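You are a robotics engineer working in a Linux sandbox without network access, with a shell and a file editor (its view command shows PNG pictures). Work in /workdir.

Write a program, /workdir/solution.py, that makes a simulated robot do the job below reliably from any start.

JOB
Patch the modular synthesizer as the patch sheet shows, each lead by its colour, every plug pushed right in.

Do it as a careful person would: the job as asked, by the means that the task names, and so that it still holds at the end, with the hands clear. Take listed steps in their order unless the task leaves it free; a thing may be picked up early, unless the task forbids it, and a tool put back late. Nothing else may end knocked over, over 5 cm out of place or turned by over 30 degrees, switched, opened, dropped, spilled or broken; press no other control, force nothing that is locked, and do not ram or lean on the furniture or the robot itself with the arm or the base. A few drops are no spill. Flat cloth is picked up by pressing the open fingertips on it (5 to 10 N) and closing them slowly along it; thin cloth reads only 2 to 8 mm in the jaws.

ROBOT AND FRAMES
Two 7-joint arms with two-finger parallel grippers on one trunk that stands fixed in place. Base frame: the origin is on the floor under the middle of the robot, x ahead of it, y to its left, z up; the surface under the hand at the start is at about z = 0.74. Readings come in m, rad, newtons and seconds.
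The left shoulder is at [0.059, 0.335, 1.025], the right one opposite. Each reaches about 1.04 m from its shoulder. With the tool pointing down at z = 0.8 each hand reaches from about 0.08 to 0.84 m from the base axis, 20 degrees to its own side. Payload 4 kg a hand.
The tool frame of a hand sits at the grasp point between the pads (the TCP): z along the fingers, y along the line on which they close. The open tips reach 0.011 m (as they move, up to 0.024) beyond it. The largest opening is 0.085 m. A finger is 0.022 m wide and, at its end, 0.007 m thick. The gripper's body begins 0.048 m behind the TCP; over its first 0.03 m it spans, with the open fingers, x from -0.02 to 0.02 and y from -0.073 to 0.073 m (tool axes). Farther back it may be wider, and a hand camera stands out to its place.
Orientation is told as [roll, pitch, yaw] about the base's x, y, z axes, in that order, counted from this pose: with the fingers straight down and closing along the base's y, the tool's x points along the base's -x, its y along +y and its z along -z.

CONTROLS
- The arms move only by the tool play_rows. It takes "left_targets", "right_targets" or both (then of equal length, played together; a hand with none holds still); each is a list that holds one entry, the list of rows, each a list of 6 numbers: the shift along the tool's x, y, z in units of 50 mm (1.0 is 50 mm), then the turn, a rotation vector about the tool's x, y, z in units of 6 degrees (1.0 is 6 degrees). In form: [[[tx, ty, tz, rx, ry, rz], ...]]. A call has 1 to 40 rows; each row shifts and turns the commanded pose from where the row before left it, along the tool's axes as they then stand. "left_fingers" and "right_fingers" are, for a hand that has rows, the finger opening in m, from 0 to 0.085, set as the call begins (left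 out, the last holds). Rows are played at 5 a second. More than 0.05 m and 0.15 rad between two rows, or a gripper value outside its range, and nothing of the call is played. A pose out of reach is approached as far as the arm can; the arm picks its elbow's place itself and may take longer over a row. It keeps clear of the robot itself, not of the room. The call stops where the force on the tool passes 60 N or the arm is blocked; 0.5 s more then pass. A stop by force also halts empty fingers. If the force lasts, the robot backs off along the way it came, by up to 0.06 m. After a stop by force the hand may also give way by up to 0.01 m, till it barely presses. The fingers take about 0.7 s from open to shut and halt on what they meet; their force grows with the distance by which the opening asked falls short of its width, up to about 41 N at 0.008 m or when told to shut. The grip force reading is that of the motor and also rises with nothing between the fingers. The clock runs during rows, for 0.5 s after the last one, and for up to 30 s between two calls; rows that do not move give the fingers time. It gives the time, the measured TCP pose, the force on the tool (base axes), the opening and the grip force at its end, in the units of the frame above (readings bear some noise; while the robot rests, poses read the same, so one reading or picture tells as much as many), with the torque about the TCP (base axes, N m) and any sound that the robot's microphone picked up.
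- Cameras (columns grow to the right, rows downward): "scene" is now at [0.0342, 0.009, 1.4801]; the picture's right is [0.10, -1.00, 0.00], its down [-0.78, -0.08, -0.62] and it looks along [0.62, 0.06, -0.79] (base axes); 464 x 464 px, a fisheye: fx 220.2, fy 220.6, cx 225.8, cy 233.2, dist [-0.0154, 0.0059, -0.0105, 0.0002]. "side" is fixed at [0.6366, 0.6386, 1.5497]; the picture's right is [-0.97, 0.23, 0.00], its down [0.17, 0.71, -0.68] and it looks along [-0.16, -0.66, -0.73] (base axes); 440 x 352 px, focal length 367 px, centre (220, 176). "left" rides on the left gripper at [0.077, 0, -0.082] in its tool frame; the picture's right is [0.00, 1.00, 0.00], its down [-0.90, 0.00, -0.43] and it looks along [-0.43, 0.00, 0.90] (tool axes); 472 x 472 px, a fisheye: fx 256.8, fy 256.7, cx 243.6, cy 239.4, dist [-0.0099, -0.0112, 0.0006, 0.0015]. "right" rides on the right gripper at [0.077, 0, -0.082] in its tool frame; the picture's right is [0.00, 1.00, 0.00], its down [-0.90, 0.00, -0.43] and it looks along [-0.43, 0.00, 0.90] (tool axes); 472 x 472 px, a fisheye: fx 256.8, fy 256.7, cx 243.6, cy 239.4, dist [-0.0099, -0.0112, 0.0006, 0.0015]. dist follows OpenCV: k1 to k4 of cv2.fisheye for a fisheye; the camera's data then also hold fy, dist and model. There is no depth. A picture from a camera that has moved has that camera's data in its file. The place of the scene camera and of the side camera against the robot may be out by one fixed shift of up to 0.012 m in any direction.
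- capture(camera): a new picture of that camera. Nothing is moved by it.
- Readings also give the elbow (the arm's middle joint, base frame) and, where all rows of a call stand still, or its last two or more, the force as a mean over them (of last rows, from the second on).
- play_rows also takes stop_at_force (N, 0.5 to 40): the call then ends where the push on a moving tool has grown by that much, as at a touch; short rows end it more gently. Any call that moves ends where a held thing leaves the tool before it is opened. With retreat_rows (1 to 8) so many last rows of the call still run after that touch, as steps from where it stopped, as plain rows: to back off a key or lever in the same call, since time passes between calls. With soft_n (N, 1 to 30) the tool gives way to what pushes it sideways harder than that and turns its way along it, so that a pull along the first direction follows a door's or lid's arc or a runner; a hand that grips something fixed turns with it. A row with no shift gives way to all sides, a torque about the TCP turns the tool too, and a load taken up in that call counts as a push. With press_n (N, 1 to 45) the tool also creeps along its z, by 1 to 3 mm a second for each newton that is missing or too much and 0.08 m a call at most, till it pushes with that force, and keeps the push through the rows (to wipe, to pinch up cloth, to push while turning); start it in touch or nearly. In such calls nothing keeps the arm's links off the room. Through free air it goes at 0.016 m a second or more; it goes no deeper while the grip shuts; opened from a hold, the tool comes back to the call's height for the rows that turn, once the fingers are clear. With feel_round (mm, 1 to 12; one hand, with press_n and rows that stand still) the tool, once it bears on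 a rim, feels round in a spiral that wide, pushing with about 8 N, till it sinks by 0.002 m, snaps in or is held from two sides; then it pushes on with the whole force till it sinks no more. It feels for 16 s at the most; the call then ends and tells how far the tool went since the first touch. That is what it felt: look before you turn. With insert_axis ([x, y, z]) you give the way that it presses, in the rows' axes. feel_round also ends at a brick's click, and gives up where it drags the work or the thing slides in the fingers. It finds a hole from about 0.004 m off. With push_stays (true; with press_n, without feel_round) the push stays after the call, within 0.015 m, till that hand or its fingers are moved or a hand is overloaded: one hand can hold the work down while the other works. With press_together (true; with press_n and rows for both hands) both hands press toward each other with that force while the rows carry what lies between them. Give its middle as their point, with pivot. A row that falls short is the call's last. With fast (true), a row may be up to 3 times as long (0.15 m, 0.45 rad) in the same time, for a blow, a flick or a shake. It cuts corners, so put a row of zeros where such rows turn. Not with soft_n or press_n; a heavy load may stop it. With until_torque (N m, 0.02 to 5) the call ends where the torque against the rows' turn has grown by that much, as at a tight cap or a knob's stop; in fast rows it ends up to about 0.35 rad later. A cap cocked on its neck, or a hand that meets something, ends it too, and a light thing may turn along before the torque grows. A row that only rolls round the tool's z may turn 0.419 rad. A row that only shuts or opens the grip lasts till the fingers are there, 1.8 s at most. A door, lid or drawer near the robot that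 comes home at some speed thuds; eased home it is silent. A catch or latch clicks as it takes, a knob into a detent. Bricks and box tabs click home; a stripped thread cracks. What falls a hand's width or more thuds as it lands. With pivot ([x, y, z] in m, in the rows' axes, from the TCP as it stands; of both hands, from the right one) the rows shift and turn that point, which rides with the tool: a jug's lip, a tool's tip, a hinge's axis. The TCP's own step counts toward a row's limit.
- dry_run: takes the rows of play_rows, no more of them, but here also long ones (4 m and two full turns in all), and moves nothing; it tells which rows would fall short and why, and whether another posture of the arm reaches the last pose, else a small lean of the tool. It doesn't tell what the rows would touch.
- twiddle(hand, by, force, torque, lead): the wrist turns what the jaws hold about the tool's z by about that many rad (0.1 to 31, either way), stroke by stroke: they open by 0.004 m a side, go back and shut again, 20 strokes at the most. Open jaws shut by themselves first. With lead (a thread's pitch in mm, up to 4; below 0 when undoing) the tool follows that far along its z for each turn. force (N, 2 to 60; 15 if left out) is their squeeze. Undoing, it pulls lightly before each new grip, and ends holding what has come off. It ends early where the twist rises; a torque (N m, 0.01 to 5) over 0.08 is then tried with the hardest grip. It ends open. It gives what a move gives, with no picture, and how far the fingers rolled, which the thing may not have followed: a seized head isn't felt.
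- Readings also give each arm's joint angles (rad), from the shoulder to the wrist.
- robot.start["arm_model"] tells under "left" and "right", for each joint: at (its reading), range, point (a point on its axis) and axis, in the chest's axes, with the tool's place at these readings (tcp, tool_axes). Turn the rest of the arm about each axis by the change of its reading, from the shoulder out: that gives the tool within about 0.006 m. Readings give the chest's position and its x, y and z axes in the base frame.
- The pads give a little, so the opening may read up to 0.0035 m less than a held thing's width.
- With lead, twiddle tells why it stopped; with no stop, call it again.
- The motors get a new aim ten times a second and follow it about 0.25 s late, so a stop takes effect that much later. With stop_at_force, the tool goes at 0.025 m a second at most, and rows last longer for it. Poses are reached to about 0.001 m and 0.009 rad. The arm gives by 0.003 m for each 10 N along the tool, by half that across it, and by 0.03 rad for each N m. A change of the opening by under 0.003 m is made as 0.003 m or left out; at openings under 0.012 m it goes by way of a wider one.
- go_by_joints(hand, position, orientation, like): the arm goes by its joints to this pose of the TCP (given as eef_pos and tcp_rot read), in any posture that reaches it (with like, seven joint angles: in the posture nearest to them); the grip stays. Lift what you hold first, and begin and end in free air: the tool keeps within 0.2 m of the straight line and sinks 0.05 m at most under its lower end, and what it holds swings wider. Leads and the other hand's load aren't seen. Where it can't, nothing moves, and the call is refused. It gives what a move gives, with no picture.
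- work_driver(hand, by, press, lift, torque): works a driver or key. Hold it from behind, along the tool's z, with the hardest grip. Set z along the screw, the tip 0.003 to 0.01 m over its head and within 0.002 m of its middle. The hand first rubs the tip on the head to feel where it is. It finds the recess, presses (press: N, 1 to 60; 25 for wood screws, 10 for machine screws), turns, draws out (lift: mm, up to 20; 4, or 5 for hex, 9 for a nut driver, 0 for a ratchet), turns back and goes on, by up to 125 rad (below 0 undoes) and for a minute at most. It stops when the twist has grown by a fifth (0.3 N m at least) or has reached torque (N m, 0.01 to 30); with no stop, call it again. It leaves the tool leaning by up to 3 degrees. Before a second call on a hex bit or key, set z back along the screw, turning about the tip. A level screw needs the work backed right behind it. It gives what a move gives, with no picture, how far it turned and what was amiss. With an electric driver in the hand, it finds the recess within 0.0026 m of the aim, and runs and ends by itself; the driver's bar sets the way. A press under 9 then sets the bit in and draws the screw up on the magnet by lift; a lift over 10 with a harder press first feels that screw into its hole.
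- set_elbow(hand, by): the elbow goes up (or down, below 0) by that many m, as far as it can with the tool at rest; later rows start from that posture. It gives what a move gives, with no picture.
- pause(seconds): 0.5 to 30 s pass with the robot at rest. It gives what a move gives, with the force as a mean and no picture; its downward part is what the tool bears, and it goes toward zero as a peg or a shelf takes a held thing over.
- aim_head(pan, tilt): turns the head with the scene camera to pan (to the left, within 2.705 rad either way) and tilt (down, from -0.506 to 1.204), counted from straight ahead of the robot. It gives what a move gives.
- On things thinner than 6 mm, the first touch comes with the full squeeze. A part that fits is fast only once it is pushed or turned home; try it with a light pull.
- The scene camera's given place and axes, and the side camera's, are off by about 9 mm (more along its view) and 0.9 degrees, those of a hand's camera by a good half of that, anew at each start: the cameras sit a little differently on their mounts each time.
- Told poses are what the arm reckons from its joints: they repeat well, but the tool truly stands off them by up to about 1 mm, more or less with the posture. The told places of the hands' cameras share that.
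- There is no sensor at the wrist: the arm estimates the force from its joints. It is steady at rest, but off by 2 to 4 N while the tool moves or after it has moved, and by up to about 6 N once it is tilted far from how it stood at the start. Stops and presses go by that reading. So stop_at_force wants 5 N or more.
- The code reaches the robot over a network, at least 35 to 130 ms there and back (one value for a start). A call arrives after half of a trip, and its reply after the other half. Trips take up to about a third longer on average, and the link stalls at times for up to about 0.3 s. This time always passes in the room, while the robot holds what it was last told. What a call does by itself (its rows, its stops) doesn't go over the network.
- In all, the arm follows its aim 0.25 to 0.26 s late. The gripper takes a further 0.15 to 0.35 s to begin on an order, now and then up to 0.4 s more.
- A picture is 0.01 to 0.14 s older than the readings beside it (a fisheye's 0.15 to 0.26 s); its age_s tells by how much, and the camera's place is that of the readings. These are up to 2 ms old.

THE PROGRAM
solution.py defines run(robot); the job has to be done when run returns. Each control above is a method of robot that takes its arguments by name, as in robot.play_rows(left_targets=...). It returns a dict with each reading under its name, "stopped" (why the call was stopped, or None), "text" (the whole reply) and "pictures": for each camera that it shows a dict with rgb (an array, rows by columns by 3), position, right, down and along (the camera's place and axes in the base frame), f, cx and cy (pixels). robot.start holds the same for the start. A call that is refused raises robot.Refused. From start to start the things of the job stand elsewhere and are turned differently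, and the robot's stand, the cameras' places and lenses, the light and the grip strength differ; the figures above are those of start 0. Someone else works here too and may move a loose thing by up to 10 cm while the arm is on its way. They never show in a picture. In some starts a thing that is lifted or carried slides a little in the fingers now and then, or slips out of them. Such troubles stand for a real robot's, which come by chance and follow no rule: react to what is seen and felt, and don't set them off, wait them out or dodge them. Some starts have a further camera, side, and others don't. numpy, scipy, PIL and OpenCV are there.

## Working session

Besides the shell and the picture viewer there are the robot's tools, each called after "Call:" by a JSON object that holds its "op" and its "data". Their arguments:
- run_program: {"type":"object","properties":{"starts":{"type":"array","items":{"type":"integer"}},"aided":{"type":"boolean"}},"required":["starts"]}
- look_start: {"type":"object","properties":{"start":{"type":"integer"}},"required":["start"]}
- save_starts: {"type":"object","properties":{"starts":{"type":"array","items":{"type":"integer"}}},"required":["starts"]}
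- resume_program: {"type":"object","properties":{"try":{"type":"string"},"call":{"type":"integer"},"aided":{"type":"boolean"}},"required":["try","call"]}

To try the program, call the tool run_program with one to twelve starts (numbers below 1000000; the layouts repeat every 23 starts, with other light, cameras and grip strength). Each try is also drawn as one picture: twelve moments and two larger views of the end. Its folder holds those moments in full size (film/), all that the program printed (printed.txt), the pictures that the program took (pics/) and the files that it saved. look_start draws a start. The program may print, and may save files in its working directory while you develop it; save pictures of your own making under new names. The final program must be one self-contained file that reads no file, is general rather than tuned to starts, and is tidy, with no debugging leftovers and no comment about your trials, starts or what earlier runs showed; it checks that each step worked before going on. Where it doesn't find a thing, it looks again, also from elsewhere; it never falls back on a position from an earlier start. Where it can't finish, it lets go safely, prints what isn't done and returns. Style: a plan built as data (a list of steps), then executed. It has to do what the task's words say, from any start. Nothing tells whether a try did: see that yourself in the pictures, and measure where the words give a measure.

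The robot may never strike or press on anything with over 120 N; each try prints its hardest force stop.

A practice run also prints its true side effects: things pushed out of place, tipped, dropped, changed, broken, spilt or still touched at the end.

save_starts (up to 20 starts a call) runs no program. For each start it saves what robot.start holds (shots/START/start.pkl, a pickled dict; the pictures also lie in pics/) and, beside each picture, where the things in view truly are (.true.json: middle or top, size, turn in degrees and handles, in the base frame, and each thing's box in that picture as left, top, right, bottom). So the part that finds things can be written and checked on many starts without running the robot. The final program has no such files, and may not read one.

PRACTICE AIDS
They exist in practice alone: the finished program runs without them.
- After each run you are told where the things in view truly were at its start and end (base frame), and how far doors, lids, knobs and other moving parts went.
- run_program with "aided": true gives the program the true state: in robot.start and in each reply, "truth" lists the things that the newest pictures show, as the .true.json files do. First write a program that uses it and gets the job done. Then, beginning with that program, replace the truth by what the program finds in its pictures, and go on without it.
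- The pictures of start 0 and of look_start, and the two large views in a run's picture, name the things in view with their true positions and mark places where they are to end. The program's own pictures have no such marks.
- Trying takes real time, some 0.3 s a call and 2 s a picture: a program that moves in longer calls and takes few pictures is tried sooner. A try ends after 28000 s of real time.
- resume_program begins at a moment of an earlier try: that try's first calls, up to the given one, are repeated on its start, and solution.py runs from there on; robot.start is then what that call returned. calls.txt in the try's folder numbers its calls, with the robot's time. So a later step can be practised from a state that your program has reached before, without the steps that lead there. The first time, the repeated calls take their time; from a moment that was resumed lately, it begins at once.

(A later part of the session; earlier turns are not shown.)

```bash
cd /workdir && ls && wc -l src/* && cat src/a_head.py src/e_hand.py
```

```text
base.py
body.py
dev.py
geo.py
kin.py
lg.py
mk.sh
mont.py
pics
runs
shots
solution.py
src
start0
t1.py
t2.py
t3.py
t4.py
t5.py
t6.py
t7.py
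up.py
v
  158 src/a_head.py
   56 src/b_panel.py
   51 src/c_sheet.py
  197 src/d_plugs.py
  195 src/e_hand.py
  285 src/f_job.py
   60 src/z_debug.py
 1002 total
"""Patch a modular synthesizer as its patch sheet shows."""
from dataclasses import dataclass
from itertools import permutations, product

import cv2
import numpy as np
from scipy.optimize import least_squares
from scipy.spatial.transform import Rotation

HANDS = ("left", "right")
COLOURS = ("red", "yellow", "blue", "green", "orange", "white")

# Lengths are in m and angles in degrees.  The bench frame has its origin on the
# table under the middle jack, x into the panel, y to the left and z up.
TABLE_Z = 0.74
JACK_PITCH, JACK_Z = 0.030, 0.1085
PANEL_FACES = "LLDDDLBBLLDDDLL"     # face behind each jack: light, dark or blue
JACKS = len(PANEL_FACES)
PANEL_HALF, PANEL_TOP, CASE_DEPTH = 0.235, 0.140, 0.08
SHEET_FOOT, SHEET_UP = np.array([0.09, 0.0, 0.15]), np.array([0.362, 0.0, 0.932])

# A plug, from the middle of its square body: the body's front, the pin's tip and the end of the tail.
PLUG_HALF, BODY_HALF, PIN_TIP, TAIL = 0.006, 0.013, 0.028, 0.023

# The leads' colours as log ratios of red and of blue to green.
TINTS = {"red": (1.35, -0.1), "yellow": (0.2, -1.45), "blue": (-0.55, 0.6),
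         "green": (-0.9, -0.68), "orange": (0.78, -1.2)}
WHITE_TINT = (0.03, -0.14)

FINGER_TIP = 0.0235                 # how far the nearly shut fingers reach past the TCP
SHOULDER, WRIST, REACH = np.array([0.059, 0.335, 1.025]), 0.309, 0.705
REST_JOINTS = np.array([-0.52, 0.32, -0.7, 1.57, -2.89, -1.13, -0.2])
GRASP_OPENING, RELEASE_OPENING = 0.024, 0.018
HOVER_Z, CARRY_Z = 0.168, 0.14      # the TCP and a carried plug clear the patched leads at these heights


# ---------------------------------------------------------------- geometry

def turn(axis, degrees):
    return Rotation.from_euler(axis, degrees, degrees=True).as_matrix()


FINGERS_DOWN = np.diag([-1.0, 1.0, -1.0])


def tool_axes(tilt, yaw=0.0):
    """Tool axes with the fingers leaning forward by tilt and heading along yaw."""
    return turn("z", yaw) @ turn("y", -tilt) @ FINGERS_DOWN


def heading(yaw):
    return turn("z", yaw)[:, 0]


def yaw_of(vector):
    return np.degrees(np.arctan2(vector[1], vector[0]))


def unit(vectors):
    return vectors / (np.linalg.norm(vectors, axis=-1, keepdims=True) + 1e-12)


def jack_y(jack):
    return ((JACKS - 1) / 2 - jack) * JACK_PITCH


def jack_place(jack):
    return np.array([0.0, jack_y(jack), JACK_Z])


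@dataclass
class Pose:
    p: np.ndarray
    R: np.ndarray

    def __matmul__(self, other):
        return Pose(self.p + self.R @ other.p, self.R @ other.R)

    def __call__(self, points):
        return np.asarray(points) @ self.R.T + self.p

    def inverse(self):
        return Pose(-self.R.T @ self.p, self.R.T)

    def shifted(self, by):
        return Pose(self.p + np.asarray(by, float), self.R)


def pose_from(values):
    """Pose from a shift and a rotation vector."""
    return Pose(np.array(values[:3], float), Rotation.from_rotvec(values[3:6]).as_matrix())


def bench_pose(x, y, z, yaw):
    return Pose(np.array([x, y, z], float), turn("z", yaw))


@dataclass
class View:
    """A picture with its lens and its camera's pose (axes: right, down, along)."""
    rgb: np.ndarray
    lens: dict
    pose: Pose

    @classmethod
    def of(cls, picture):
        u, _, vt = np.linalg.svd(np.array([picture[k] for k in ("right", "down", "along")], float).T)
        lens = {"f": np.array([picture["f"], picture.get("fy", picture["f"])]),
                "c": np.array([picture["cx"], picture["cy"]]), "dist": picture.get("dist")}
        return cls(np.asarray(picture["rgb"], np.float32), lens,
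                   Pose(np.array(picture["position"], float), u @ vt))

    def placed(self, pose):
        return View(self.rgb, self.lens, pose)

    def _stretch(self, angle):
        return np.polyval([*self.lens["dist"][::-1], 1.0], angle * angle)

    def project(self, points):
        q = (np.asarray(points) - self.pose.p) @ self.pose.R
        if self.lens["dist"] is None:
            scale = 1 / np.maximum(q[..., 2], 1e-6)
        else:
            radius = np.hypot(q[..., 0], q[..., 1]) + 1e-12
            angle = np.arctan2(radius, q[..., 2])
            scale = angle * self._stretch(np.minimum(angle, 1.3)) / radius
        return q[..., :2] * scale[..., None] * self.lens["f"] + self.lens["c"]

    def rays(self, pixels):
        xy = (np.asarray(pixels, float) - self.lens["c"]) / self.lens["f"]
        radius = np.linalg.norm(xy, axis=-1, keepdims=True) + 1e-12
        angle = np.arctan(radius)
        if self.lens["dist"] is not None:
            for _ in range(6):
                angle = radius / self._stretch(np.minimum(angle, 1.3))
        return np.concatenate([xy / radius * np.sin(angle), np.cos(angle)], -1) @ self.pose.R.T

    def at_height(self, pixels, z):
        rays = self.rays(pixels)
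        return self.pose.p + rays * ((z - self.pose.p[2]) / np.minimum(rays[..., 2:], -1e-6))

    def sample(self, points, image=None):
        """The picture's values at a two-dimensional array of points."""
        pixels = self.project(points).astype(np.float32)
        return cv2.remap(self.rgb if image is None else image, pixels[..., 0], pixels[..., 1], cv2.INTER_LINEAR)


def patch_of_points(middle, right, down, half_width, half_height, step):
    """A grid of points in a plane, laid out like a picture."""
    nu, nv = round(half_width / step), round(half_height / step)
    u, v = np.meshgrid(np.arange(-nu, nu + 1) * step, np.arange(-nv, nv + 1) * step)
    return np.asarray(middle) + u[..., None] * np.asarray(right) + v[..., None] * np.asarray(down)


def correlation(samples, pattern):
    samples, pattern = samples - samples.mean(-1, keepdims=True), pattern - pattern.mean()
    return samples @ pattern / (np.linalg.norm(samples, axis=-1) * np.linalg.norm(pattern) + 1e-6)


# ---------------------------------------------------------------- the hand's shape and what it must not touch

def hand_boxes(opening):
    """Boxes round the gripper and the wrist in the tool frame, as spans along x, y and z."""
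    w, tip = opening / 2, FINGER_TIP - 0.0125 * (opening / 0.085) ** 2.5
    side = [((-0.011, 0.011), (w, w + 0.0075), (tip - 0.04, tip)),
            ((-0.011, 0.011), (w, w + 0.014), (tip - 0.04, tip - 0.005)),
            ((-0.02, 0.02), (w, w + 0.024), (tip - 0.05, tip - 0.036)),
            ((-0.02, 0.02), (0.0, 0.046 + 0.6 * w), (-0.05, tip - 0.048))]
    return np.array(side + [(x, (-y[1], -y[0]), z) for x, y, z in side] + [
        ((-0.022, 0.022), (-0.07, 0.07), (-0.1, -0.045)), ((-0.042, 0.042), (-0.042, 0.042), (-0.35, -0.08)),
        ((-0.06, 0.0), (-0.03, 0.03), (-0.127, -0.081)), ((0.04, 0.102), (-0.025, 0.025), (-0.122, -0.078)),
        ((0.0, 0.082), (-0.062, 0.062), (-0.192, -0.138))])


def fill_outline(mask, view, points, margin=2):
    hull = cv2.convexHull(np.round(view.project(points)).astype(np.int32))
    cv2.fillConvexPoly(mask, hull, 0)
    cv2.polylines(mask, [hull], True, 0, 2 * margin + 1)


def sight_of(view, tool, opening):
    """A hand camera's sight of the table: the fingers, the case and the rim of the lens tell nothing."""
    rows, cols = np.indices(view.rgb.shape[:2])
    pixels = np.stack([cols, rows], -1)
    x, y, _ = np.moveaxis(view.at_height(pixels, PLUG_HALF), -1, 0)
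    clear = (((x < 0) | (np.abs(y) > PANEL_HALF + 0.03)) & (x < 0.08) & (x > -0.42)
             & (np.linalg.norm((pixels - view.lens["c"]) / view.lens["f"], axis=-1) < 1.0)).astype(np.float32)
    for side in (-PANEL_HALF, PANEL_HALF):
        fill_outline(clear, view, corners((0, CASE_DEPTH), (0.8 * side, side), (0, PANEL_TOP)))
    for box in hand_boxes(opening)[:9]:
        fill_outline(clear, view, tool(corners(*box)))
    return Sight(view, colour_maps(view.rgb), clear)


def grid(*spans, step=0.01):
    return corners(*[np.linspace(low, high, 1 + int(np.ceil((high - low) / step))) for low, high in spans])


CASE_POINTS = np.vstack([
    grid((0, 0), (-PANEL_HALF, PANEL_HALF), (0, PANEL_TOP)),
    grid((-0.012, -0.012), (-0.22, 0.22), (0.018, 0.062)),                          # the knobs
    grid((0, CASE_DEPTH), (-PANEL_HALF, PANEL_HALF), (PANEL_TOP, PANEL_TOP)),
    *[grid((0, CASE_DEPTH), (side, side), (0, PANEL_TOP)) for side in (-PANEL_HALF, PANEL_HALF)],
    patch_of_points(SHEET_FOOT + 0.145 * SHEET_UP - [0.01, 0, 0], (0, 1, 0), SHEET_UP, 0.25, 0.15, 0.02).reshape(-1, 3)])


def seated_points(jacks):
    """Points on the skin of the plugs that sit in these jacks."""
    skin = corners((-0.013, -0.026, -0.037), (-PLUG_HALF, PLUG_HALF), (-PLUG_HALF, PLUG_HALF))
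    return np.vstack([np.zeros((0, 3))] + [jack_place(jack) + skin for jack in jacks])


def clearance(tool, opening, points):
    """The least distance between the hand and any of the points."""
    local = tool.inverse()(points)
    local = local[(np.abs(local[:, :2]).max(1) < 0.15) & (local[:, 2] < 0.07)][:, None]
    boxes = hand_boxes(opening)
    gaps = np.maximum(np.maximum(boxes[..., 0] - local, local - boxes[..., 1]), 0)
    return np.linalg.norm(gaps, axis=-1).min(initial=0.04)


def lowest(tool, opening):
    """The height of the hand's lowest corner."""
    return tool.p[2] + (hand_boxes(opening) * tool.R[2][:, None]).min(-1).sum(-1).min()


# ---------------------------------------------------------------- driving an arm

class Trouble(Exception):
    """A step did not work out."""


class Hand:
    """One arm with its camera.  Poses are in the bench frame as this arm reckons it."""

    def __init__(self, rig, name, bench):
        self.rig, self.name, self.bench = rig, name, bench
        self.side = 1 if name == "left" else -1
        self.mount, self.ready, self.aim = pose_from(np.zeros(6)), False, None

    def reading(self, what):
        return self.rig.last[f"{self.name}_{what}"]

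    @property
    def opening(self):
        return self.reading("gripper_width")

    @property
    def pose(self):
        axes = Rotation.from_euler("xyz", self.reading("tcp_rot")).as_matrix() @ FINGERS_DOWN
        return self.bench.inverse() @ Pose(np.array(self.reading("eef_pos"), float), axes)

    @property
    def shoulder(self):
        return self.bench.inverse()(SHOULDER * [1, self.side, 1])

    def strain(self, pose):
        """How far the wrist would be too far from the shoulder (above 0) or too near it (below 0)."""
        x, y, rise = pose([0, 0, -WRIST]) - self.shoulder
        out = np.hypot(x, y)
        return out - np.clip(out, 0.25 + 0.4 * max(rise, 0), np.sqrt(max(REACH ** 2 - rise ** 2, 0)))

    def reaches(self, *poses):
        return not any(self.strain(pose) for pose in poses)

    def within_reach(self, pose):
        """The pose, shifted toward or away from the shoulder as far as need be."""
        return pose.shifted(-self.strain(pose) * unit((pose([0, 0, -WRIST]) - self.shoulder) * [1, 1, 0]))

    def go(self, *path, step=0.04, still=1, fingers=None, start=None, **options):
        """Move along straight lines through the poses, by step a row.  Gives the reply."""
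        rows, at = [], start or self.pose
        for goal in path:
            spin = Rotation.from_matrix(at.R.T @ goal.R).as_rotvec()
            count = int(np.ceil(max(np.linalg.norm(goal.p - at.p) / step, np.linalg.norm(spin) / 0.13, 1)))
            for k in range(count):
                axes = at.R @ Rotation.from_rotvec(spin * k / count).as_matrix()
                rows.append([*(goal.p - at.p) @ axes / count / 0.05, *np.degrees(spin) / count / 6])
            at = goal
        rows = np.array(rows + [[0] * 6] * still, float).tolist()
        if fingers is not None:
            options[f"{self.name}_fingers"] = fingers
        for first in range(0, len(rows), 40):
            reply = self.rig.call("play_rows", **{f"{self.name}_targets": [rows[first:first + 40]]}, **options)
            if reply["stopped"]:
                break
        self.aim = None if reply["stopped"] else at
        return reply

    def travel(self, *path, **options):
        """Move through free air and make sure of arriving."""
        stopped = self.go(*path, **options)["stopped"]
        if stopped or np.linalg.norm(self.pose.p - path[-1].p) > 0.012:
            raise Trouble(f"the {self.name} hand did not get where it was sent")

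    def settle(self, goal):
        """Take out what is left of the last move's error."""
        for _ in range(2):
            miss = goal.inverse() @ self.pose
            if np.linalg.norm(miss.p) < 0.0006 and Rotation.from_matrix(miss.R).magnitude() < 0.008:
                break
            self.go(goal)

    def ease(self):
        """Stop pushing."""
        if self.aim is not None:
            self.go(Pose(self.pose.p, self.aim.R), start=self.aim, still=0)

    def grip(self, opening):
        self.go(fingers=opening, still=4)

    def capture(self):
        return View.of(self.rig.call("capture", camera=self.name)["pictures"][self.name])

    def in_bench(self, view):
        return view.placed(self.bench.inverse() @ view.pose @ self.mount)

    def look(self):
        view = self.in_bench(self.capture())
        return sight_of(view, self.pose, self.opening)

    def rest(self, by_joints=False):
        """Go aside, clear of the work.  By joints, the arm also takes the posture that lets it head to either side."""
        for swing in (25, 0, 50, -25):
            place = SHOULDER * [1, self.side, 1] + 0.47 * heading(swing * self.side) + [0, 0, 0.025]
            pose = self.bench.inverse() @ Pose(place, tool_axes(12, swing * self.side))
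            if np.linalg.norm(CASE_POINTS - pose.p, axis=1).min() < 0.25:
                continue
            if not by_joints:
                return self.travel(pose, still=0)
            try:
                return self.rig.call("go_by_joints", hand=self.name, position=place.tolist(),
                                     orientation=np.radians([0, -12, swing * self.side]).tolist(),
                                     like=(REST_JOINTS - np.radians(swing) * np.eye(7)[0]).tolist())
            except Trouble as trouble:
                print(trouble)
        raise Trouble(f"the {self.name} arm finds no way to its resting place")


class Rig:
    """The robot with its latest readings."""

    def __init__(self, robot):
        self.robot, self.last = robot, dict(robot.start)

    def call(self, control, **arguments):
        try:
            reply = getattr(self.robot, control)(**arguments)
        except self.robot.Refused as refusal:
            raise Trouble(f"{control} was refused: {refusal}") from refusal
        self.last.update(reply)
        return reply
```

```bash
cd /workdir && cat src/f_job.py src/z_debug.py
```

```text
# ---------------------------------------------------------------- choosing grasps and the order

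def tool_at(x, y, z, tilt, yaw=0.0):
    return Pose(np.array([x, y, z], float), tool_axes(tilt, yaw))


def grip_on_plug(lean):
    """The tool's pose in a plug's frame: leaning forward over it, the fingers just short of its front."""
    sin, cos = np.sin(np.radians(lean)), np.cos(np.radians(lean))
    return tool_at(BODY_HALF - 0.003 - FINGER_TIP * sin - 0.011 * cos, 0, FINGER_TIP * cos + 0.011 * sin - 0.005, lean)


def seat(jack):
    return plug_pose(jack_place(jack) - [BODY_HALF, 0, 0], 0.0)


def backed(tool, by):
    return tool.shifted(-by * tool.R[:, 2])


def pitch_of(pose):
    return -np.degrees(np.arcsin(np.clip(pose.R[2, 0], -1, 1)))


@dataclass
class Grasp:
    hand: Hand
    tool: Pose
    held: Pose      # the plug in the tool frame
    cost: float

    @property
    def approach(self):
        return backed(self.tool, (HOVER_Z - self.tool.p[2]) / -self.tool.R[2, 2])


def best_grasp(hands, plug, jack, obstacles):
    """The best grasp of a plug that is free of the obstacles and can bring it to the jack, or None."""
    yaw, pitch, grasps = yaw_of(plug.R[:, 0]), pitch_of(plug), []
    if abs(yaw) > 105:
        return None
    for lean, roll in product((22, 28, 34, 16, 42, 50, 10), (0, 12, -12, 24, -24)):
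        frame = plug_pose(plug.p, yaw, pitch, roll)
        tool = frame @ grip_on_plug(lean)
        short = max(0.0, 0.001 - lowest(tool, 0.015))
        tool = tool.shifted([0, 0, short])
        if short > 0.004 or tool.R[2, 2] > -0.6:
            continue
        held = tool.inverse() @ frame
        held = held.shifted([0, -held.p[1], 0])
        grasp = Grasp(None, tool, held, abs(lean - 22) / 10 + abs(roll) / 6 + abs(yaw) / 60 + abs(pitch) / 20)
        room = min(clearance(Pose(p, tool.R), GRASP_OPENING, obstacles) for p in np.linspace(tool.p, grasp.approach.p, 5))
        for hand in hands:
            if room > 0.004 and hand.reaches(tool, grasp.approach, (seat(jack) @ held.inverse()).shifted([0, 0, 0.03])):
                grasps.append(Grasp(hand, tool, held, grasp.cost + 100 * max(0.0, 0.012 - room)))
    return min(grasps, key=lambda grasp: grasp.cost, default=None)


@dataclass
class Step:
    action: str
    colour: str = None
    jack: int = None


def make_plan(patch, places):
    """The steps of the job.  Leads go in an order in which few loose plugs come to lie under patched leads."""
    def cover(first, later):
        right, left = sorted(jack_y(jack) for jack in patch[first])
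        return sum(ramp(max(right - y, y - left), 0.07, 0.01) for _, y, _ in places[later])

    covers = {pair: cover(*pair) for pair in permutations(patch, 2)}
    order = min(permutations(patch), key=lambda order: sum(covers[a, b] for k, a in enumerate(order) for b in order[k + 1:]))
    plan = []
    for colour in order:
        middle = np.mean([y for _, y, _ in places[colour]] or [0.0])
        plan += [Step("plug in", colour, jack) for jack in sorted(patch[colour], key=lambda j: abs(jack_y(j) - middle))]
    return plan + [Step("inspect")]


# ---------------------------------------------------------------- the job

class Job:
    def __init__(self, robot):
        self.rig = Rig(robot)
        self.hands, self.active = [], None
        self.patch, self.places = None, {}
        self.seated = {}                # jack: colour

    def find_bench(self):
        bench, score = find_panel(View.of(self.rig.last["pictures"]["scene"]))
        for pan in (0.0, 0.6, -0.6, 1.2, -1.2):
            if score > 0.7:
                return bench
            self.rig.call("aim_head", pan=pan, tilt=0.85)
            self.rig.call("pause", seconds=0.5)
            bench, score = find_panel(View.of(self.rig.call("capture", camera="scene")["pictures"]["scene"]))
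        raise Trouble("the synthesizer is not in sight")

    def survey(self):
        """Find the synthesizer, read the sheet and see where the leads lie."""
        bench = self.find_bench()
        self.hands = [Hand(self.rig, name, bench) for name in HANDS]
        for hand in self.hands:
            hand.rest(by_joints=True)
        self.hands = [hand for hand in self.hands if hand.strain(tool_at(-0.05, 0.1 * hand.side, HOVER_Z, 25)) <= 0]
        if not self.hands:
            raise Trouble("the synthesizer is out of reach")
        hand = min(self.hands, key=lambda hand: np.linalg.norm(hand.shoulder))
        self.use(hand)
        for x, y, z in ((-0.03, 0.0, 0.30), (-0.05, 0.04, 0.32), (-0.02, -0.04, 0.28)):
            hand.travel(hand.within_reach(tool_at(x, y, z, 42)), still=2, fingers=0.085)
            self.patch = read_sheet(hand.look().view)
            if self.patch:
                break
        else:
            raise Trouble("the patch sheet could not be read")
        print("the sheet shows", self.patch)
        sight = self.look_down(hand, -0.12, 0.0, 0.28)
        self.places = {colour: [plug.pose.p for plug in find_plugs([sight], colour)[:2]] for colour in self.patch}

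    def use(self, hand):
        """Make this the working hand, with the other out of its way."""
        if self.active not in (None, hand):
            self.active.rest()
        self.active = hand
        if not hand.ready:
            self.calibrate(hand)

    def calibrate(self, hand):
        """Look at the jacks from several sides to learn where they are and how the camera sits."""
        middle, views = 0.06 * hand.side, []
        for x, y, z, tilt, yaw in ((-0.14, 0, 0.26, 20, 0), (-0.09, 0.07, 0.19, 25, -42), (-0.03, 0, 0.19, 8, 0),
                                   (-0.09, -0.07, 0.19, 25, 42), (-0.06, 0, 0.18, 36, 0)):
            hand.travel(hand.within_reach(tool_at(x, middle + y, z, tilt, yaw)), still=2, fingers=0.085)
            views.append(hand.capture())
            if len(views) == 1:
                bench, score = find_panel(views[0])
                hand.bench = calibrate(views, bench, hand.mount)[0] if score > 0.6 else hand.bench
        hand.bench, hand.mount, counts, miss = calibrate(views, hand.bench, hand.mount)
        if sum(count >= 4 for count in counts) < 4 or miss > 0.5:
            raise Trouble(f"the {hand.name} camera does not make out the jacks")
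        hand.ready = True

    def look_down(self, hand, x, y, z=HOVER_Z):
        """A sight of the table round (x, y)."""
        hand.travel(hand.within_reach(tool_at(min(x, -0.045), y, z, 14)), still=2, fingers=0.0)
        return hand.look()

    @property
    def obstacles(self):
        return np.vstack([CASE_POINTS, seated_points(self.seated)])

    def loose(self, plugs):
        """The plugs that are not in a jack."""
        return [plug for plug in plugs if all(np.linalg.norm(plug.pose.p - seat(jack).p) > 0.02 for jack in self.seated)]

    def spot(self, colour):
        """Roughly where the loose plugs of a lead lie, and the sight that shows them."""
        known = np.mean(self.places[colour] or [[-0.12, 0, 0]], 0)
        for x, y, z in ((known[0], known[1], 0.22), (-0.12, 0.2, 0.26), (-0.12, -0.2, 0.26), (-0.2, 0.0, 0.26)):
            pose = tool_at(x, y, z, 14)
            hand = min(self.hands, key=lambda h: abs(h.strain(pose)) + 0.06 * (h is not self.active))
            self.use(hand)
            plugs = self.loose(find_plugs([self.look_down(hand, x, y, z)], colour))
            if plugs:
                return plugs
        raise Trouble(f"no loose {colour} plug is in sight")

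    def locate(self, hand, colour, rough):
        """The exact pose of a plug, from a look down each of its sides."""
        across = heading(yaw_of(rough.R[:, 0]) + 90) * 0.05
        spots = sorted((rough.p + across, rough.p - across), key=lambda p: np.linalg.norm((p - hand.pose.p)[:2]))
        sights = [self.look_down(hand, *p[:2]) for p in spots]
        plugs = self.loose(find_plugs(sights[::-1], colour, rough.p, 0.05))
        if not plugs:
            raise Trouble(f"the {colour} plug is not where it was")
        return min(plugs, key=lambda plug: np.linalg.norm(plug.pose.p - rough.p) - 0.1 * plug.overlap).pose

    def choose(self, colour, jack, plugs):
        """Which plug goes into the jack, and with which hand: the two plugs keep their sides."""
        other = next(j for j in self.patch[colour] if j != jack)
        plugs = sorted(plugs[:1 if other in self.seated else 2], key=lambda plug: plug.pose.p[1] * (jack - other))
        choices = []
        for rank, plug in enumerate(plugs):
            for hand in self.hands:
                grasp = best_grasp([hand], plug.pose, jack, self.obstacles)
                cost = grasp.cost if grasp else 20 + 50 * abs(hand.strain(plug.pose @ grip_on_plug(22)))
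                choices.append((cost + 2 * rank + (hand is not self.active), plug.pose, hand))
        return min(choices, key=lambda choice: choice[0])[1:]

    def pick(self, colour, grasp):
        hand = grasp.hand
        hand.travel(grasp.approach, fingers=0.0, still=0)
        hand.travel(backed(grasp.tool, 0.017), step=0.025)
        hand.grip(GRASP_OPENING)
        if hand.go(grasp.tool, step=0.005, stop_at_force=10)["stopped"]:
            raise Trouble(f"the fingers met something beside the {colour} plug")
        hand.grip(0.0)
        if abs(hand.opening - 2 * PLUG_HALF) > 0.0015:
            raise Trouble(f"the fingers closed to {1000 * hand.opening:.1f} mm, not on the {colour} plug alone")

    def check_held(self, hand, colour, held):
        if abs(hand.opening - 2 * PLUG_HALF) > 0.0015:
            raise Trouble(f"the {colour} plug slipped out of the fingers")
        sight = hand.look()
        fit_held(Sight(sight.view, sight.maps, np.ones_like(sight.clear)), colour, hand.pose, held)
        return held

    def carry(self, colour, grasp, jack):
        """Bring the plug to hover before its jack.  Gives the plug's pose in the tool frame."""
        hand, inverse = grasp.hand, grasp.held.inverse()
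        hand.travel(backed(grasp.tool, 0.03), step=0.02, still=2)
        held = self.check_held(hand, colour, grasp.held)
        x, y, _ = (hand.pose @ held).p
        hand.travel(plug_pose([min(x, -0.07), y, CARRY_Z], 0.0) @ inverse,
                    plug_pose([-0.05, jack_y(jack), CARRY_Z], 0.0) @ inverse, step=0.025, still=2)
        return self.check_held(hand, colour, held)

    def push(self, hand, home):
        """Push the held plug toward home, the tool's pose once it is right in.  Gives the gap left and whether it snapped."""
        reply = hand.go(home.shifted([0.008, 0, 0]), step=0.004, still=2, stop_at_force=22)
        gap = home.p[0] - hand.pose.p[0]
        hand.ease()
        return gap, "snap" in str(reply.get("heard"))

    def insert(self, hand, colour, held, jack):
        home = seat(jack) @ held.inverse()
        before = home.shifted([BODY_HALF - PIN_TIP - 0.006, 0, 0])
        hand.travel(before, step=0.02)
        hand.settle(before)
        gap, snapped = self.push(hand, home)
        if not snapped and gap > 0.011:
            reply = hand.go(still=3, press_n=18, feel_round=5, insert_axis=list(hand.pose.R[0]))
            home = Pose(np.r_[home.p[0], hand.pose.p[1:]], home.R)
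            gap, snapped = self.push(hand, home)
            snapped |= "snap" in str(reply.get("heard"))
        if not snapped:
            hand.go(Pose(np.r_[before.p[0], hand.pose.p[1:]], home.R), step=0.005)
            raise Trouble(f"the {colour} plug stopped {1000 * gap:.0f} mm short")
        hand.grip(RELEASE_OPENING)
        hand.travel(backed(hand.pose, 0.06), step=0.025, still=2)
        hand.look()

    def let_go(self, hand):
        """Put down what the hand holds, and rise."""
        if 0.002 < hand.opening < 0.016 and hand.reading("finger_force") > 15:
            tool = hand.pose
            over = Pose(np.array([min(tool.p[0], -0.11), tool.p[1], max(tool.p[2], 0.05)]), tool_axes(22))
            hand.go(over, Pose(over.p * [1, 1, 0] + [0, 0, 0.034], over.R), step=0.02)
            hand.grip(GRASP_OPENING)
        tool = hand.pose
        if tool.p[2] < HOVER_Z - 0.005:
            hand.go(backed(tool, (HOVER_Z - tool.p[2]) / -tool.R[2, 2]), step=0.025)

    def plug_in(self, colour, jack):
        rough, hand = self.choose(colour, jack, self.spot(colour))
        self.use(hand)
        grasp = best_grasp([hand], self.locate(hand, colour, rough), jack, self.obstacles)
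        if grasp is None:
            raise Trouble(f"the {colour} plug lies where it cannot be gripped")
        self.pick(colour, grasp)
        self.insert(hand, colour, self.carry(colour, grasp, jack), jack)
        self.seated[jack] = colour

    def execute(self, step):
        for _ in range(3):
            try:
                if step.action == "plug in":
                    self.plug_in(step.colour, step.jack)
                return True
            except Trouble as trouble:
                print(trouble)
                self.let_go(self.active)
        return False


def run(robot):
    job = Job(robot)
    job.survey()
    plan = make_plan(job.patch, job.places)
    for step in plan:
        print(step, job.execute(step))
    job.active.rest()

# ================= debugging layer (not part of the final program)
import pickle as _pk, time as _tm
np.set_printoptions(suppress=True,linewidth=220,precision=4)
class _D: job=None; ncap=0; log=[]; truth=None; t0=_tm.time(); ncall=0
def _fmt(P): return f"({1000*P.p[0]:.1f},{1000*P.p[1]:.1f},{1000*P.p[2]:.1f}) yaw {yaw_of(P.R[:,0]):.1f} pitch {pitch_of(P):.1f}"
import builtins as _bi
def _say(*a):
    with open('log.txt','a') as f: _bi.print(f"[{_D.job.rig.last['time_s']:.0f}s c{_D.ncall}]",*a,file=f)
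def print(*a): _say('>>',*a)
def _wrap(owner,name,after):
    f=owner[name] if isinstance(owner,dict) else getattr(owner,name)
    def g(*a,**k):
        r=f(*a,**k); after(r,*a,**k); return r
    owner.__setitem__(name,g) if isinstance(owner,dict) else setattr(owner,name,g)
def _true(colour):
    t=_D.truth
    if not t: return ''
    if isinstance(t,dict): t=t.get('things') or sum([v for v in t.values() if isinstance(v,list)],[])
    h=_D.job.active; out=[]
    for x in t:
        if x['name']==colour+' patch plug':
            a=(x['yaw']+270)%360-180-yaw_of(h.bench.R[:,0]); p=h.bench.inverse()(x['centre'])-0.0025*heading(a)
            out.append(f"({1000*p[0]:.1f},{1000*p[1]:.1f},{1000*p[2]:.1f}) yaw {a:.0f} tilt {90-x.get('tilt',0)}")
    return '   TRUE '+' | '.join(out)
def _called(r,rig,control,**k):
    _D.ncall+=1
    if r.get('truth') is not None: _D.truth=r['truth']
    if control=='capture': _D.ncap+=1
    odd={k:v for k,v in r.items() if k=='heard' or 'reach' in k}
    if r.get('stopped') or odd: _say('   ',control,(r.get('stopped') or '')[:130],str(odd)[:200])
_wrap(Rig,'call',_called)
def _dump(): _pk.dump(_D.log,open('log.pkl','wb'))
def _raw(P): return (P.p,P.R)
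def _looked(s,h):
    s.n=_D.ncall; _D.log.append(dict(kind='sight',n=s.n,hand=h.name,cam=_raw(s.view.pose),tool=_raw(h.pose),opening=h.opening,bench=_raw(h.bench),truth=_D.truth,seated=dict(_D.job.seated))); _dump()
_wrap(Hand,'look',_looked)
_G=globals()
def _found(r,sights,colour,*a):
    _D.log.append(dict(kind='find',ns=[s.n for s in sights],colour=colour,args=a))
    _say('find',colour,[s.n for s in sights],' | '.join(f'{_fmt(p.pose)} ov {p.overlap:.2f}' for p in r[:3]),_true(colour))
_wrap(_G,'find_plugs',_found)
def _held(r,sight,colour,tool,held):
    _D.log.append(dict(kind='held',n=_D.ncall,colour=colour,held=_raw(held)))
    _say('held',colour,'delta',_fmt(held.inverse()@r.pose),f'ov {r.overlap:.2f}','expected',_fmt(tool@held),_true(colour))
_wrap(_G,'fit_held',_held)
_wrap(_G,'calibrate',lambda r,*a:_say('calib',r[0].p,round(yaw_of(r[0].R[:,0]),2),1000*r[1].p,Rotation.from_matrix(r[1].R).as_rotvec(True),r[2],round(r[3],3),'real',round(_tm.time()-_D.t0)))
_wrap(_G,'make_plan',lambda r,*a:_say('plan',[(s.colour,s.jack) for s in r]))
_wrap(Job,'push',lambda r,j,h,home:_say('push gap',round(1000*r[0],1),r[1],'off',(1000*(h.pose.p-home.p)).round(1),h.reading('wrist_force')))
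_pick=Job.pick
def _p(j,colour,g):
    _say('pick',g.hand.name,colour,'lean',round(np.degrees(np.arccos(-g.held.R[2,2])),1),'cost',round(g.cost,1),'q',np.round(g.hand.reading('joint angles'),1)); _pick(j,colour,g)
    _say('  gripped',g.hand.opening,'tool err',(1000*(g.hand.pose.p-g.tool.p)).round(1))
Job.pick=_p
_init=Job.__init__
def _i(j,robot): _init(j,robot); _D.job=j
Job.__init__=_i
_run=run
def run(robot):
    _run(robot); _dump(); _bi.print('seated',len(_D.job.seated),'real',round(_tm.time()-_D.t0))
```

```bash
cd /workdir && cat src/d_plugs.py
```

```text
# ---------------------------------------------------------------- finding plugs

def chroma(rgb):
    """Log ratios of red and of blue to green."""
    logs = np.log(np.asarray(rgb) + 4)
    return logs[..., [0, 2]] - logs[..., 1:2]


def ramp(values, zero, one):
    return np.clip((values - zero) / (one - zero), 0, 1).astype(np.float32)


def colour_maps(rgb):
    """For each lead, how surely each pixel has its colour (0 to 1)."""
    smooth = cv2.GaussianBlur(rgb, (0, 0), 0.6)
    tint, maps = chroma(smooth), {}
    lit = ramp(smooth.max(-1), 12, 22)
    for colour, pure in TINTS.items():
        ground = np.array([0.0, 0.05]) if colour == "blue" else np.array([0.18, -0.25])
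        way, away = np.subtract(pure, ground), tint - ground
        along = away @ way / (way @ way)
        aside = np.abs(away @ [way[1], -way[0]]) / (way @ way) / np.maximum(along, 0.01)
        wide = 0.3 if colour in ("orange", "yellow") else 0.55
        maps[colour] = ramp(along, 0.22, 0.62) * ramp(aside, wide + 0.08, wide - 0.08) * lit
    blue = smooth[..., 2]
    around = np.maximum(cv2.medianBlur(blue.astype(np.uint8), 61), cv2.morphologyEx(blue, cv2.MORPH_OPEN, np.ones((27, 27)))) + 4
    maps["white"] = (ramp(np.log((blue + 4) / around), 0.3, 0.75)
                     * ramp(np.linalg.norm(tint - WHITE_TINT, axis=-1), 0.30, 0.18))
    return maps


@dataclass
class Sight:
    """A view in the bench frame, with the leads' colours and the pixels that tell anything."""
    view: View
    maps: dict
    clear: np.ndarray

    def evidence(self, colour):
        """The colour's map, and the weight of each pixel: other leads may hide this one."""
        others = np.max([m for c, m in self.maps.items() if c != colour], 0)
        return self.maps[colour], self.clear * (1 - cv2.dilate(others, np.ones((2, 2))) * (1 - self.maps[colour]))


def corners(*spans):
    return np.array([[x, y, z] for x in spans[0] for y in spans[1] for z in spans[2]], float)


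def rod(*rings):
    """Points round a rod along x, given as (x, radius) pairs."""
    return np.array([[x, r * np.cos(a), r * np.sin(a)] for x, r in rings for a in np.arange(8) * np.pi / 4])


def bevelled(half, bevel):
    return np.vstack([corners(*[(-h, h) for h in np.array(half) - bevel * (1 - np.eye(3)[k])]) for k in range(3)])


PLUG_PARTS = (bevelled((BODY_HALF, PLUG_HALF, PLUG_HALF), 0.0013),
              rod((-BODY_HALF, 0.0037), (-TAIL, 0.0028)), rod((-TAIL, 0.0018), (-TAIL - 0.007, 0.0018)))
PIN = rod((BODY_HALF + 0.002, 0.0018), (PIN_TIP, 0.0018))


def plug_pose(place, yaw, pitch=0.0, roll=0.0):
    """A plug's frame: the middle of its body, with x along the pin; pitch is nose down."""
    return Pose(np.array(place, float), Rotation.from_euler("xyz", [roll, pitch, yaw], degrees=True).as_matrix())


def outside_plug(view, pose, pixels, parts=PLUG_PARTS):
    """How far each pixel lies outside the outline of a plug, in pixels."""
    distances = []
    for part in parts:
        points = view.project(pose(part))
        hull = points[cv2.convexHull(points.astype(np.float32), returnPoints=False)[:, 0]]
        normals = unit((np.roll(hull, -1, 0) - hull) @ [[0, -1], [1, 0]])
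        distances.append((pixels @ normals.T - (hull * normals).sum(1)).max(1))
    return np.min(distances, 0)


def fit_outline(sights, colour, pose_of, start, prior):
    """Fit a plug's outline to its colour in the sights.  Gives the values fitted and each sight's overlap."""
    x = np.array([*start, 0.0])         # the last value is how far the colour bleeds, in pixels
    for softness, margin in ((1.0, 0.007), (0.4, 0.004)):
        windows = []
        for sight in sights:
            seen, weight = sight.evidence(colour)
            outline = sight.view.project(pose_of(x)(np.vstack([*PLUG_PARTS, PIN])))
            reach = margin * sight.view.lens["f"][0] / np.linalg.norm(pose_of(x).p - sight.view.pose.p)
            low = np.clip(outline.min(0) - reach, 0, np.array(seen.shape[::-1]) - 2).astype(int)
            high = np.clip(outline.max(0) + reach, low + 1, np.array(seen.shape[::-1]) - 1).astype(int)
            pixels = np.mgrid[low[0]:high[0] + 1, low[1]:high[1] + 1].reshape(2, -1).T
            pixels = pixels[outside_plug(sight.view, pose_of(x), pixels, (*PLUG_PARTS, PIN)) < reach]
            if colour == "white":
                pixels = pixels[outside_plug(sight.view, pose_of(x), pixels, (PIN,)) > 1]
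            windows.append((sight.view, pixels, seen[pixels[:, 1], pixels[:, 0]], weight[pixels[:, 1], pixels[:, 0]]))

        def drawn(x):
            pose = pose_of(x)
            return [0.5 - 0.5 * np.tanh((outside_plug(view, pose, pixels) - x[-1]) / (2 * softness))
                    for view, pixels, _, _ in windows]

        def misses(x):
            return np.concatenate([(d - seen) * weight for d, (_, _, seen, weight) in zip(drawn(x), windows)]
                                  + [prior(x), 3 * x[-1:]])

        x = least_squares(misses, x, xtol=1e-4, ftol=1e-3, max_nfev=15, x_scale="jac").x
    overlaps = [np.minimum(d, seen) @ weight / (np.maximum(d, seen) @ weight + 1e-6) if d @ weight > 0.5 * d.sum() > 0
                else np.nan for d, (_, _, seen, weight) in zip(drawn(x), windows)]
    return x, np.array(overlaps)


# Probes for a quick comparison: along the plug, across it (both in mm), and whether its colour is due there.
PROBES = np.array([(s, t, 1) for s in (-10, -5, 0, 5, 10) for t in (-3.5, 3.5)]
                  + [(s, 0, 1.5) for s in (-16, -20, -24, -28, -32)]
                  + [(s, t, -1) for s in (-10, 0, 10) for t in (-10, 10)]
                  + [(s, t, -0.7) for s in (-24, -30) for t in (-7, 7)] + [(s, 0, -1.5) for s in (21, 25, 29)])


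def quick_scores(sights, colour, places, axes):
    """How well plugs at these places, with their pins along these axes, agree with the sights."""
    total = 0.0
    for sight in sights:
        seen, weight = sight.evidence(colour)
        across = unit(np.cross(places - sight.view.pose.p, axes))
        points = places[:, None] + (axes[:, None] * PROBES[:, :1] + across[:, None] * PROBES[:, 1:2]) / 1000
        total = total + sight.view.sample(points, cv2.GaussianBlur((seen - 0.35) * weight, (0, 0), 0.8)) @ PROBES[:, 2]
    return total / len(sights) / PROBES[:, 2].clip(0).sum()


@dataclass
class Plug:
    pose: Pose
    overlap: float


def thick_spots(sight, colour, near, radius):
    """Places on the table where the colour shows thicker than a cable."""
    points = patch_of_points([*near[:2], PLUG_HALF], (0, 1, 0), (1, 0, 0), radius, min(radius, 0.25), 0.001)
    seen, weight = (sight.view.sample(points, m) for m in sight.evidence(colour))
    fill = cv2.GaussianBlur(seen * weight, (0, 0), 4) / (cv2.GaussianBlur(weight, (0, 0), 4) + 0.1)
    spots = []
    while len(spots) < 6 and fill.max() > 0.45:
        row, col = np.unravel_index(fill.argmax(), fill.shape)
        spots.append(points[row, col])
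        cv2.circle(fill, (int(col), int(row)), 16, 0, -1)
    return spots


def fit_plug(sights, colour, spot):
    """The plug that the first sight shows over this spot of the table; one sight alone takes it to lie flat."""
    eye, stereo = sights[0].view.pose.p, len(sights) > 1
    heights = np.arange(PLUG_HALF, 0.11, 0.004) if stereo else [PLUG_HALF]
    pitches = (0, -20, 20, -40, 40, 60, 80) if stereo else (0,)
    guesses = np.array([[*(spot + (eye - spot) * (z - spot[2]) / (eye[2] - spot[2])), yaw, pitch]
                        for z in heights for pitch in pitches for yaw in range(-180, 180, 12)
                        if z >= PLUG_HALF + 0.02 * abs(np.sin(np.radians(pitch))) - 0.005])
    axes = Rotation.from_euler("zy", guesses[:, 3:5] * [-1, -1], degrees=True).as_matrix()[:, 0]
    scores = quick_scores(sights, colour, guesses[:, :3], axes) - 0.3 * guesses[:, 2]
    first = scores.argmax()
    second = np.where(axes @ axes[first] < 0, scores, -1).argmax()

    def pose_of(x):
        return plug_pose(x[:3] / 1000, *x[3:6])

    def prior(x):
        off = np.array([(x[2] - 1000 * PLUG_HALF) / 1.0, x[4] / 3, x[5] / 6])
        return np.sign(off) * np.sqrt(np.log1p(off * off)) if stereo else 10 * off

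    found = []
    for k in (first, second):
        if scores[k] > scores[first] - 0.15:
            x, overlaps = fit_outline(sights, colour, pose_of, [*1000 * guesses[k, :3], *guesses[k, 3:], 0], prior)
            found.append(Plug(pose_of(x), np.nan_to_num(overlaps, nan=0.6).min() if np.isfinite(overlaps[0]) else 0.0))
    return max(found, key=lambda plug: plug.overlap)


def find_plugs(sights, colour, near=(-0.15, 0.0), radius=0.5):
    """The loose plugs of a colour, the best seen first."""
    plugs = []
    for plug in sorted((fit_plug(sights, colour, spot) for spot in thick_spots(sights[0], colour, near, radius)),
                       key=lambda plug: -plug.overlap):
        if plug.overlap > 0.55 and all(np.linalg.norm(plug.pose.p - other.pose.p) > 0.011 for other in plugs):
            plugs.append(plug)
    return plugs


def fit_held(sight, colour, tool, held):
    """Where the plug sits in the tool frame, expected at held: it can slide and pitch between the pads."""
    def pose_of(x):
        return tool @ held @ plug_pose(x[:3] / 1000, 0.0, x[3])

    def prior(x):
        return x[:4] / [1.0, 1.0, 1.5, 3.0]

    x, overlaps = fit_outline([sight], colour, pose_of, np.zeros(4), prior)
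    return Plug(tool.inverse() @ pose_of(x), np.nan_to_num(overlaps[0]))
```

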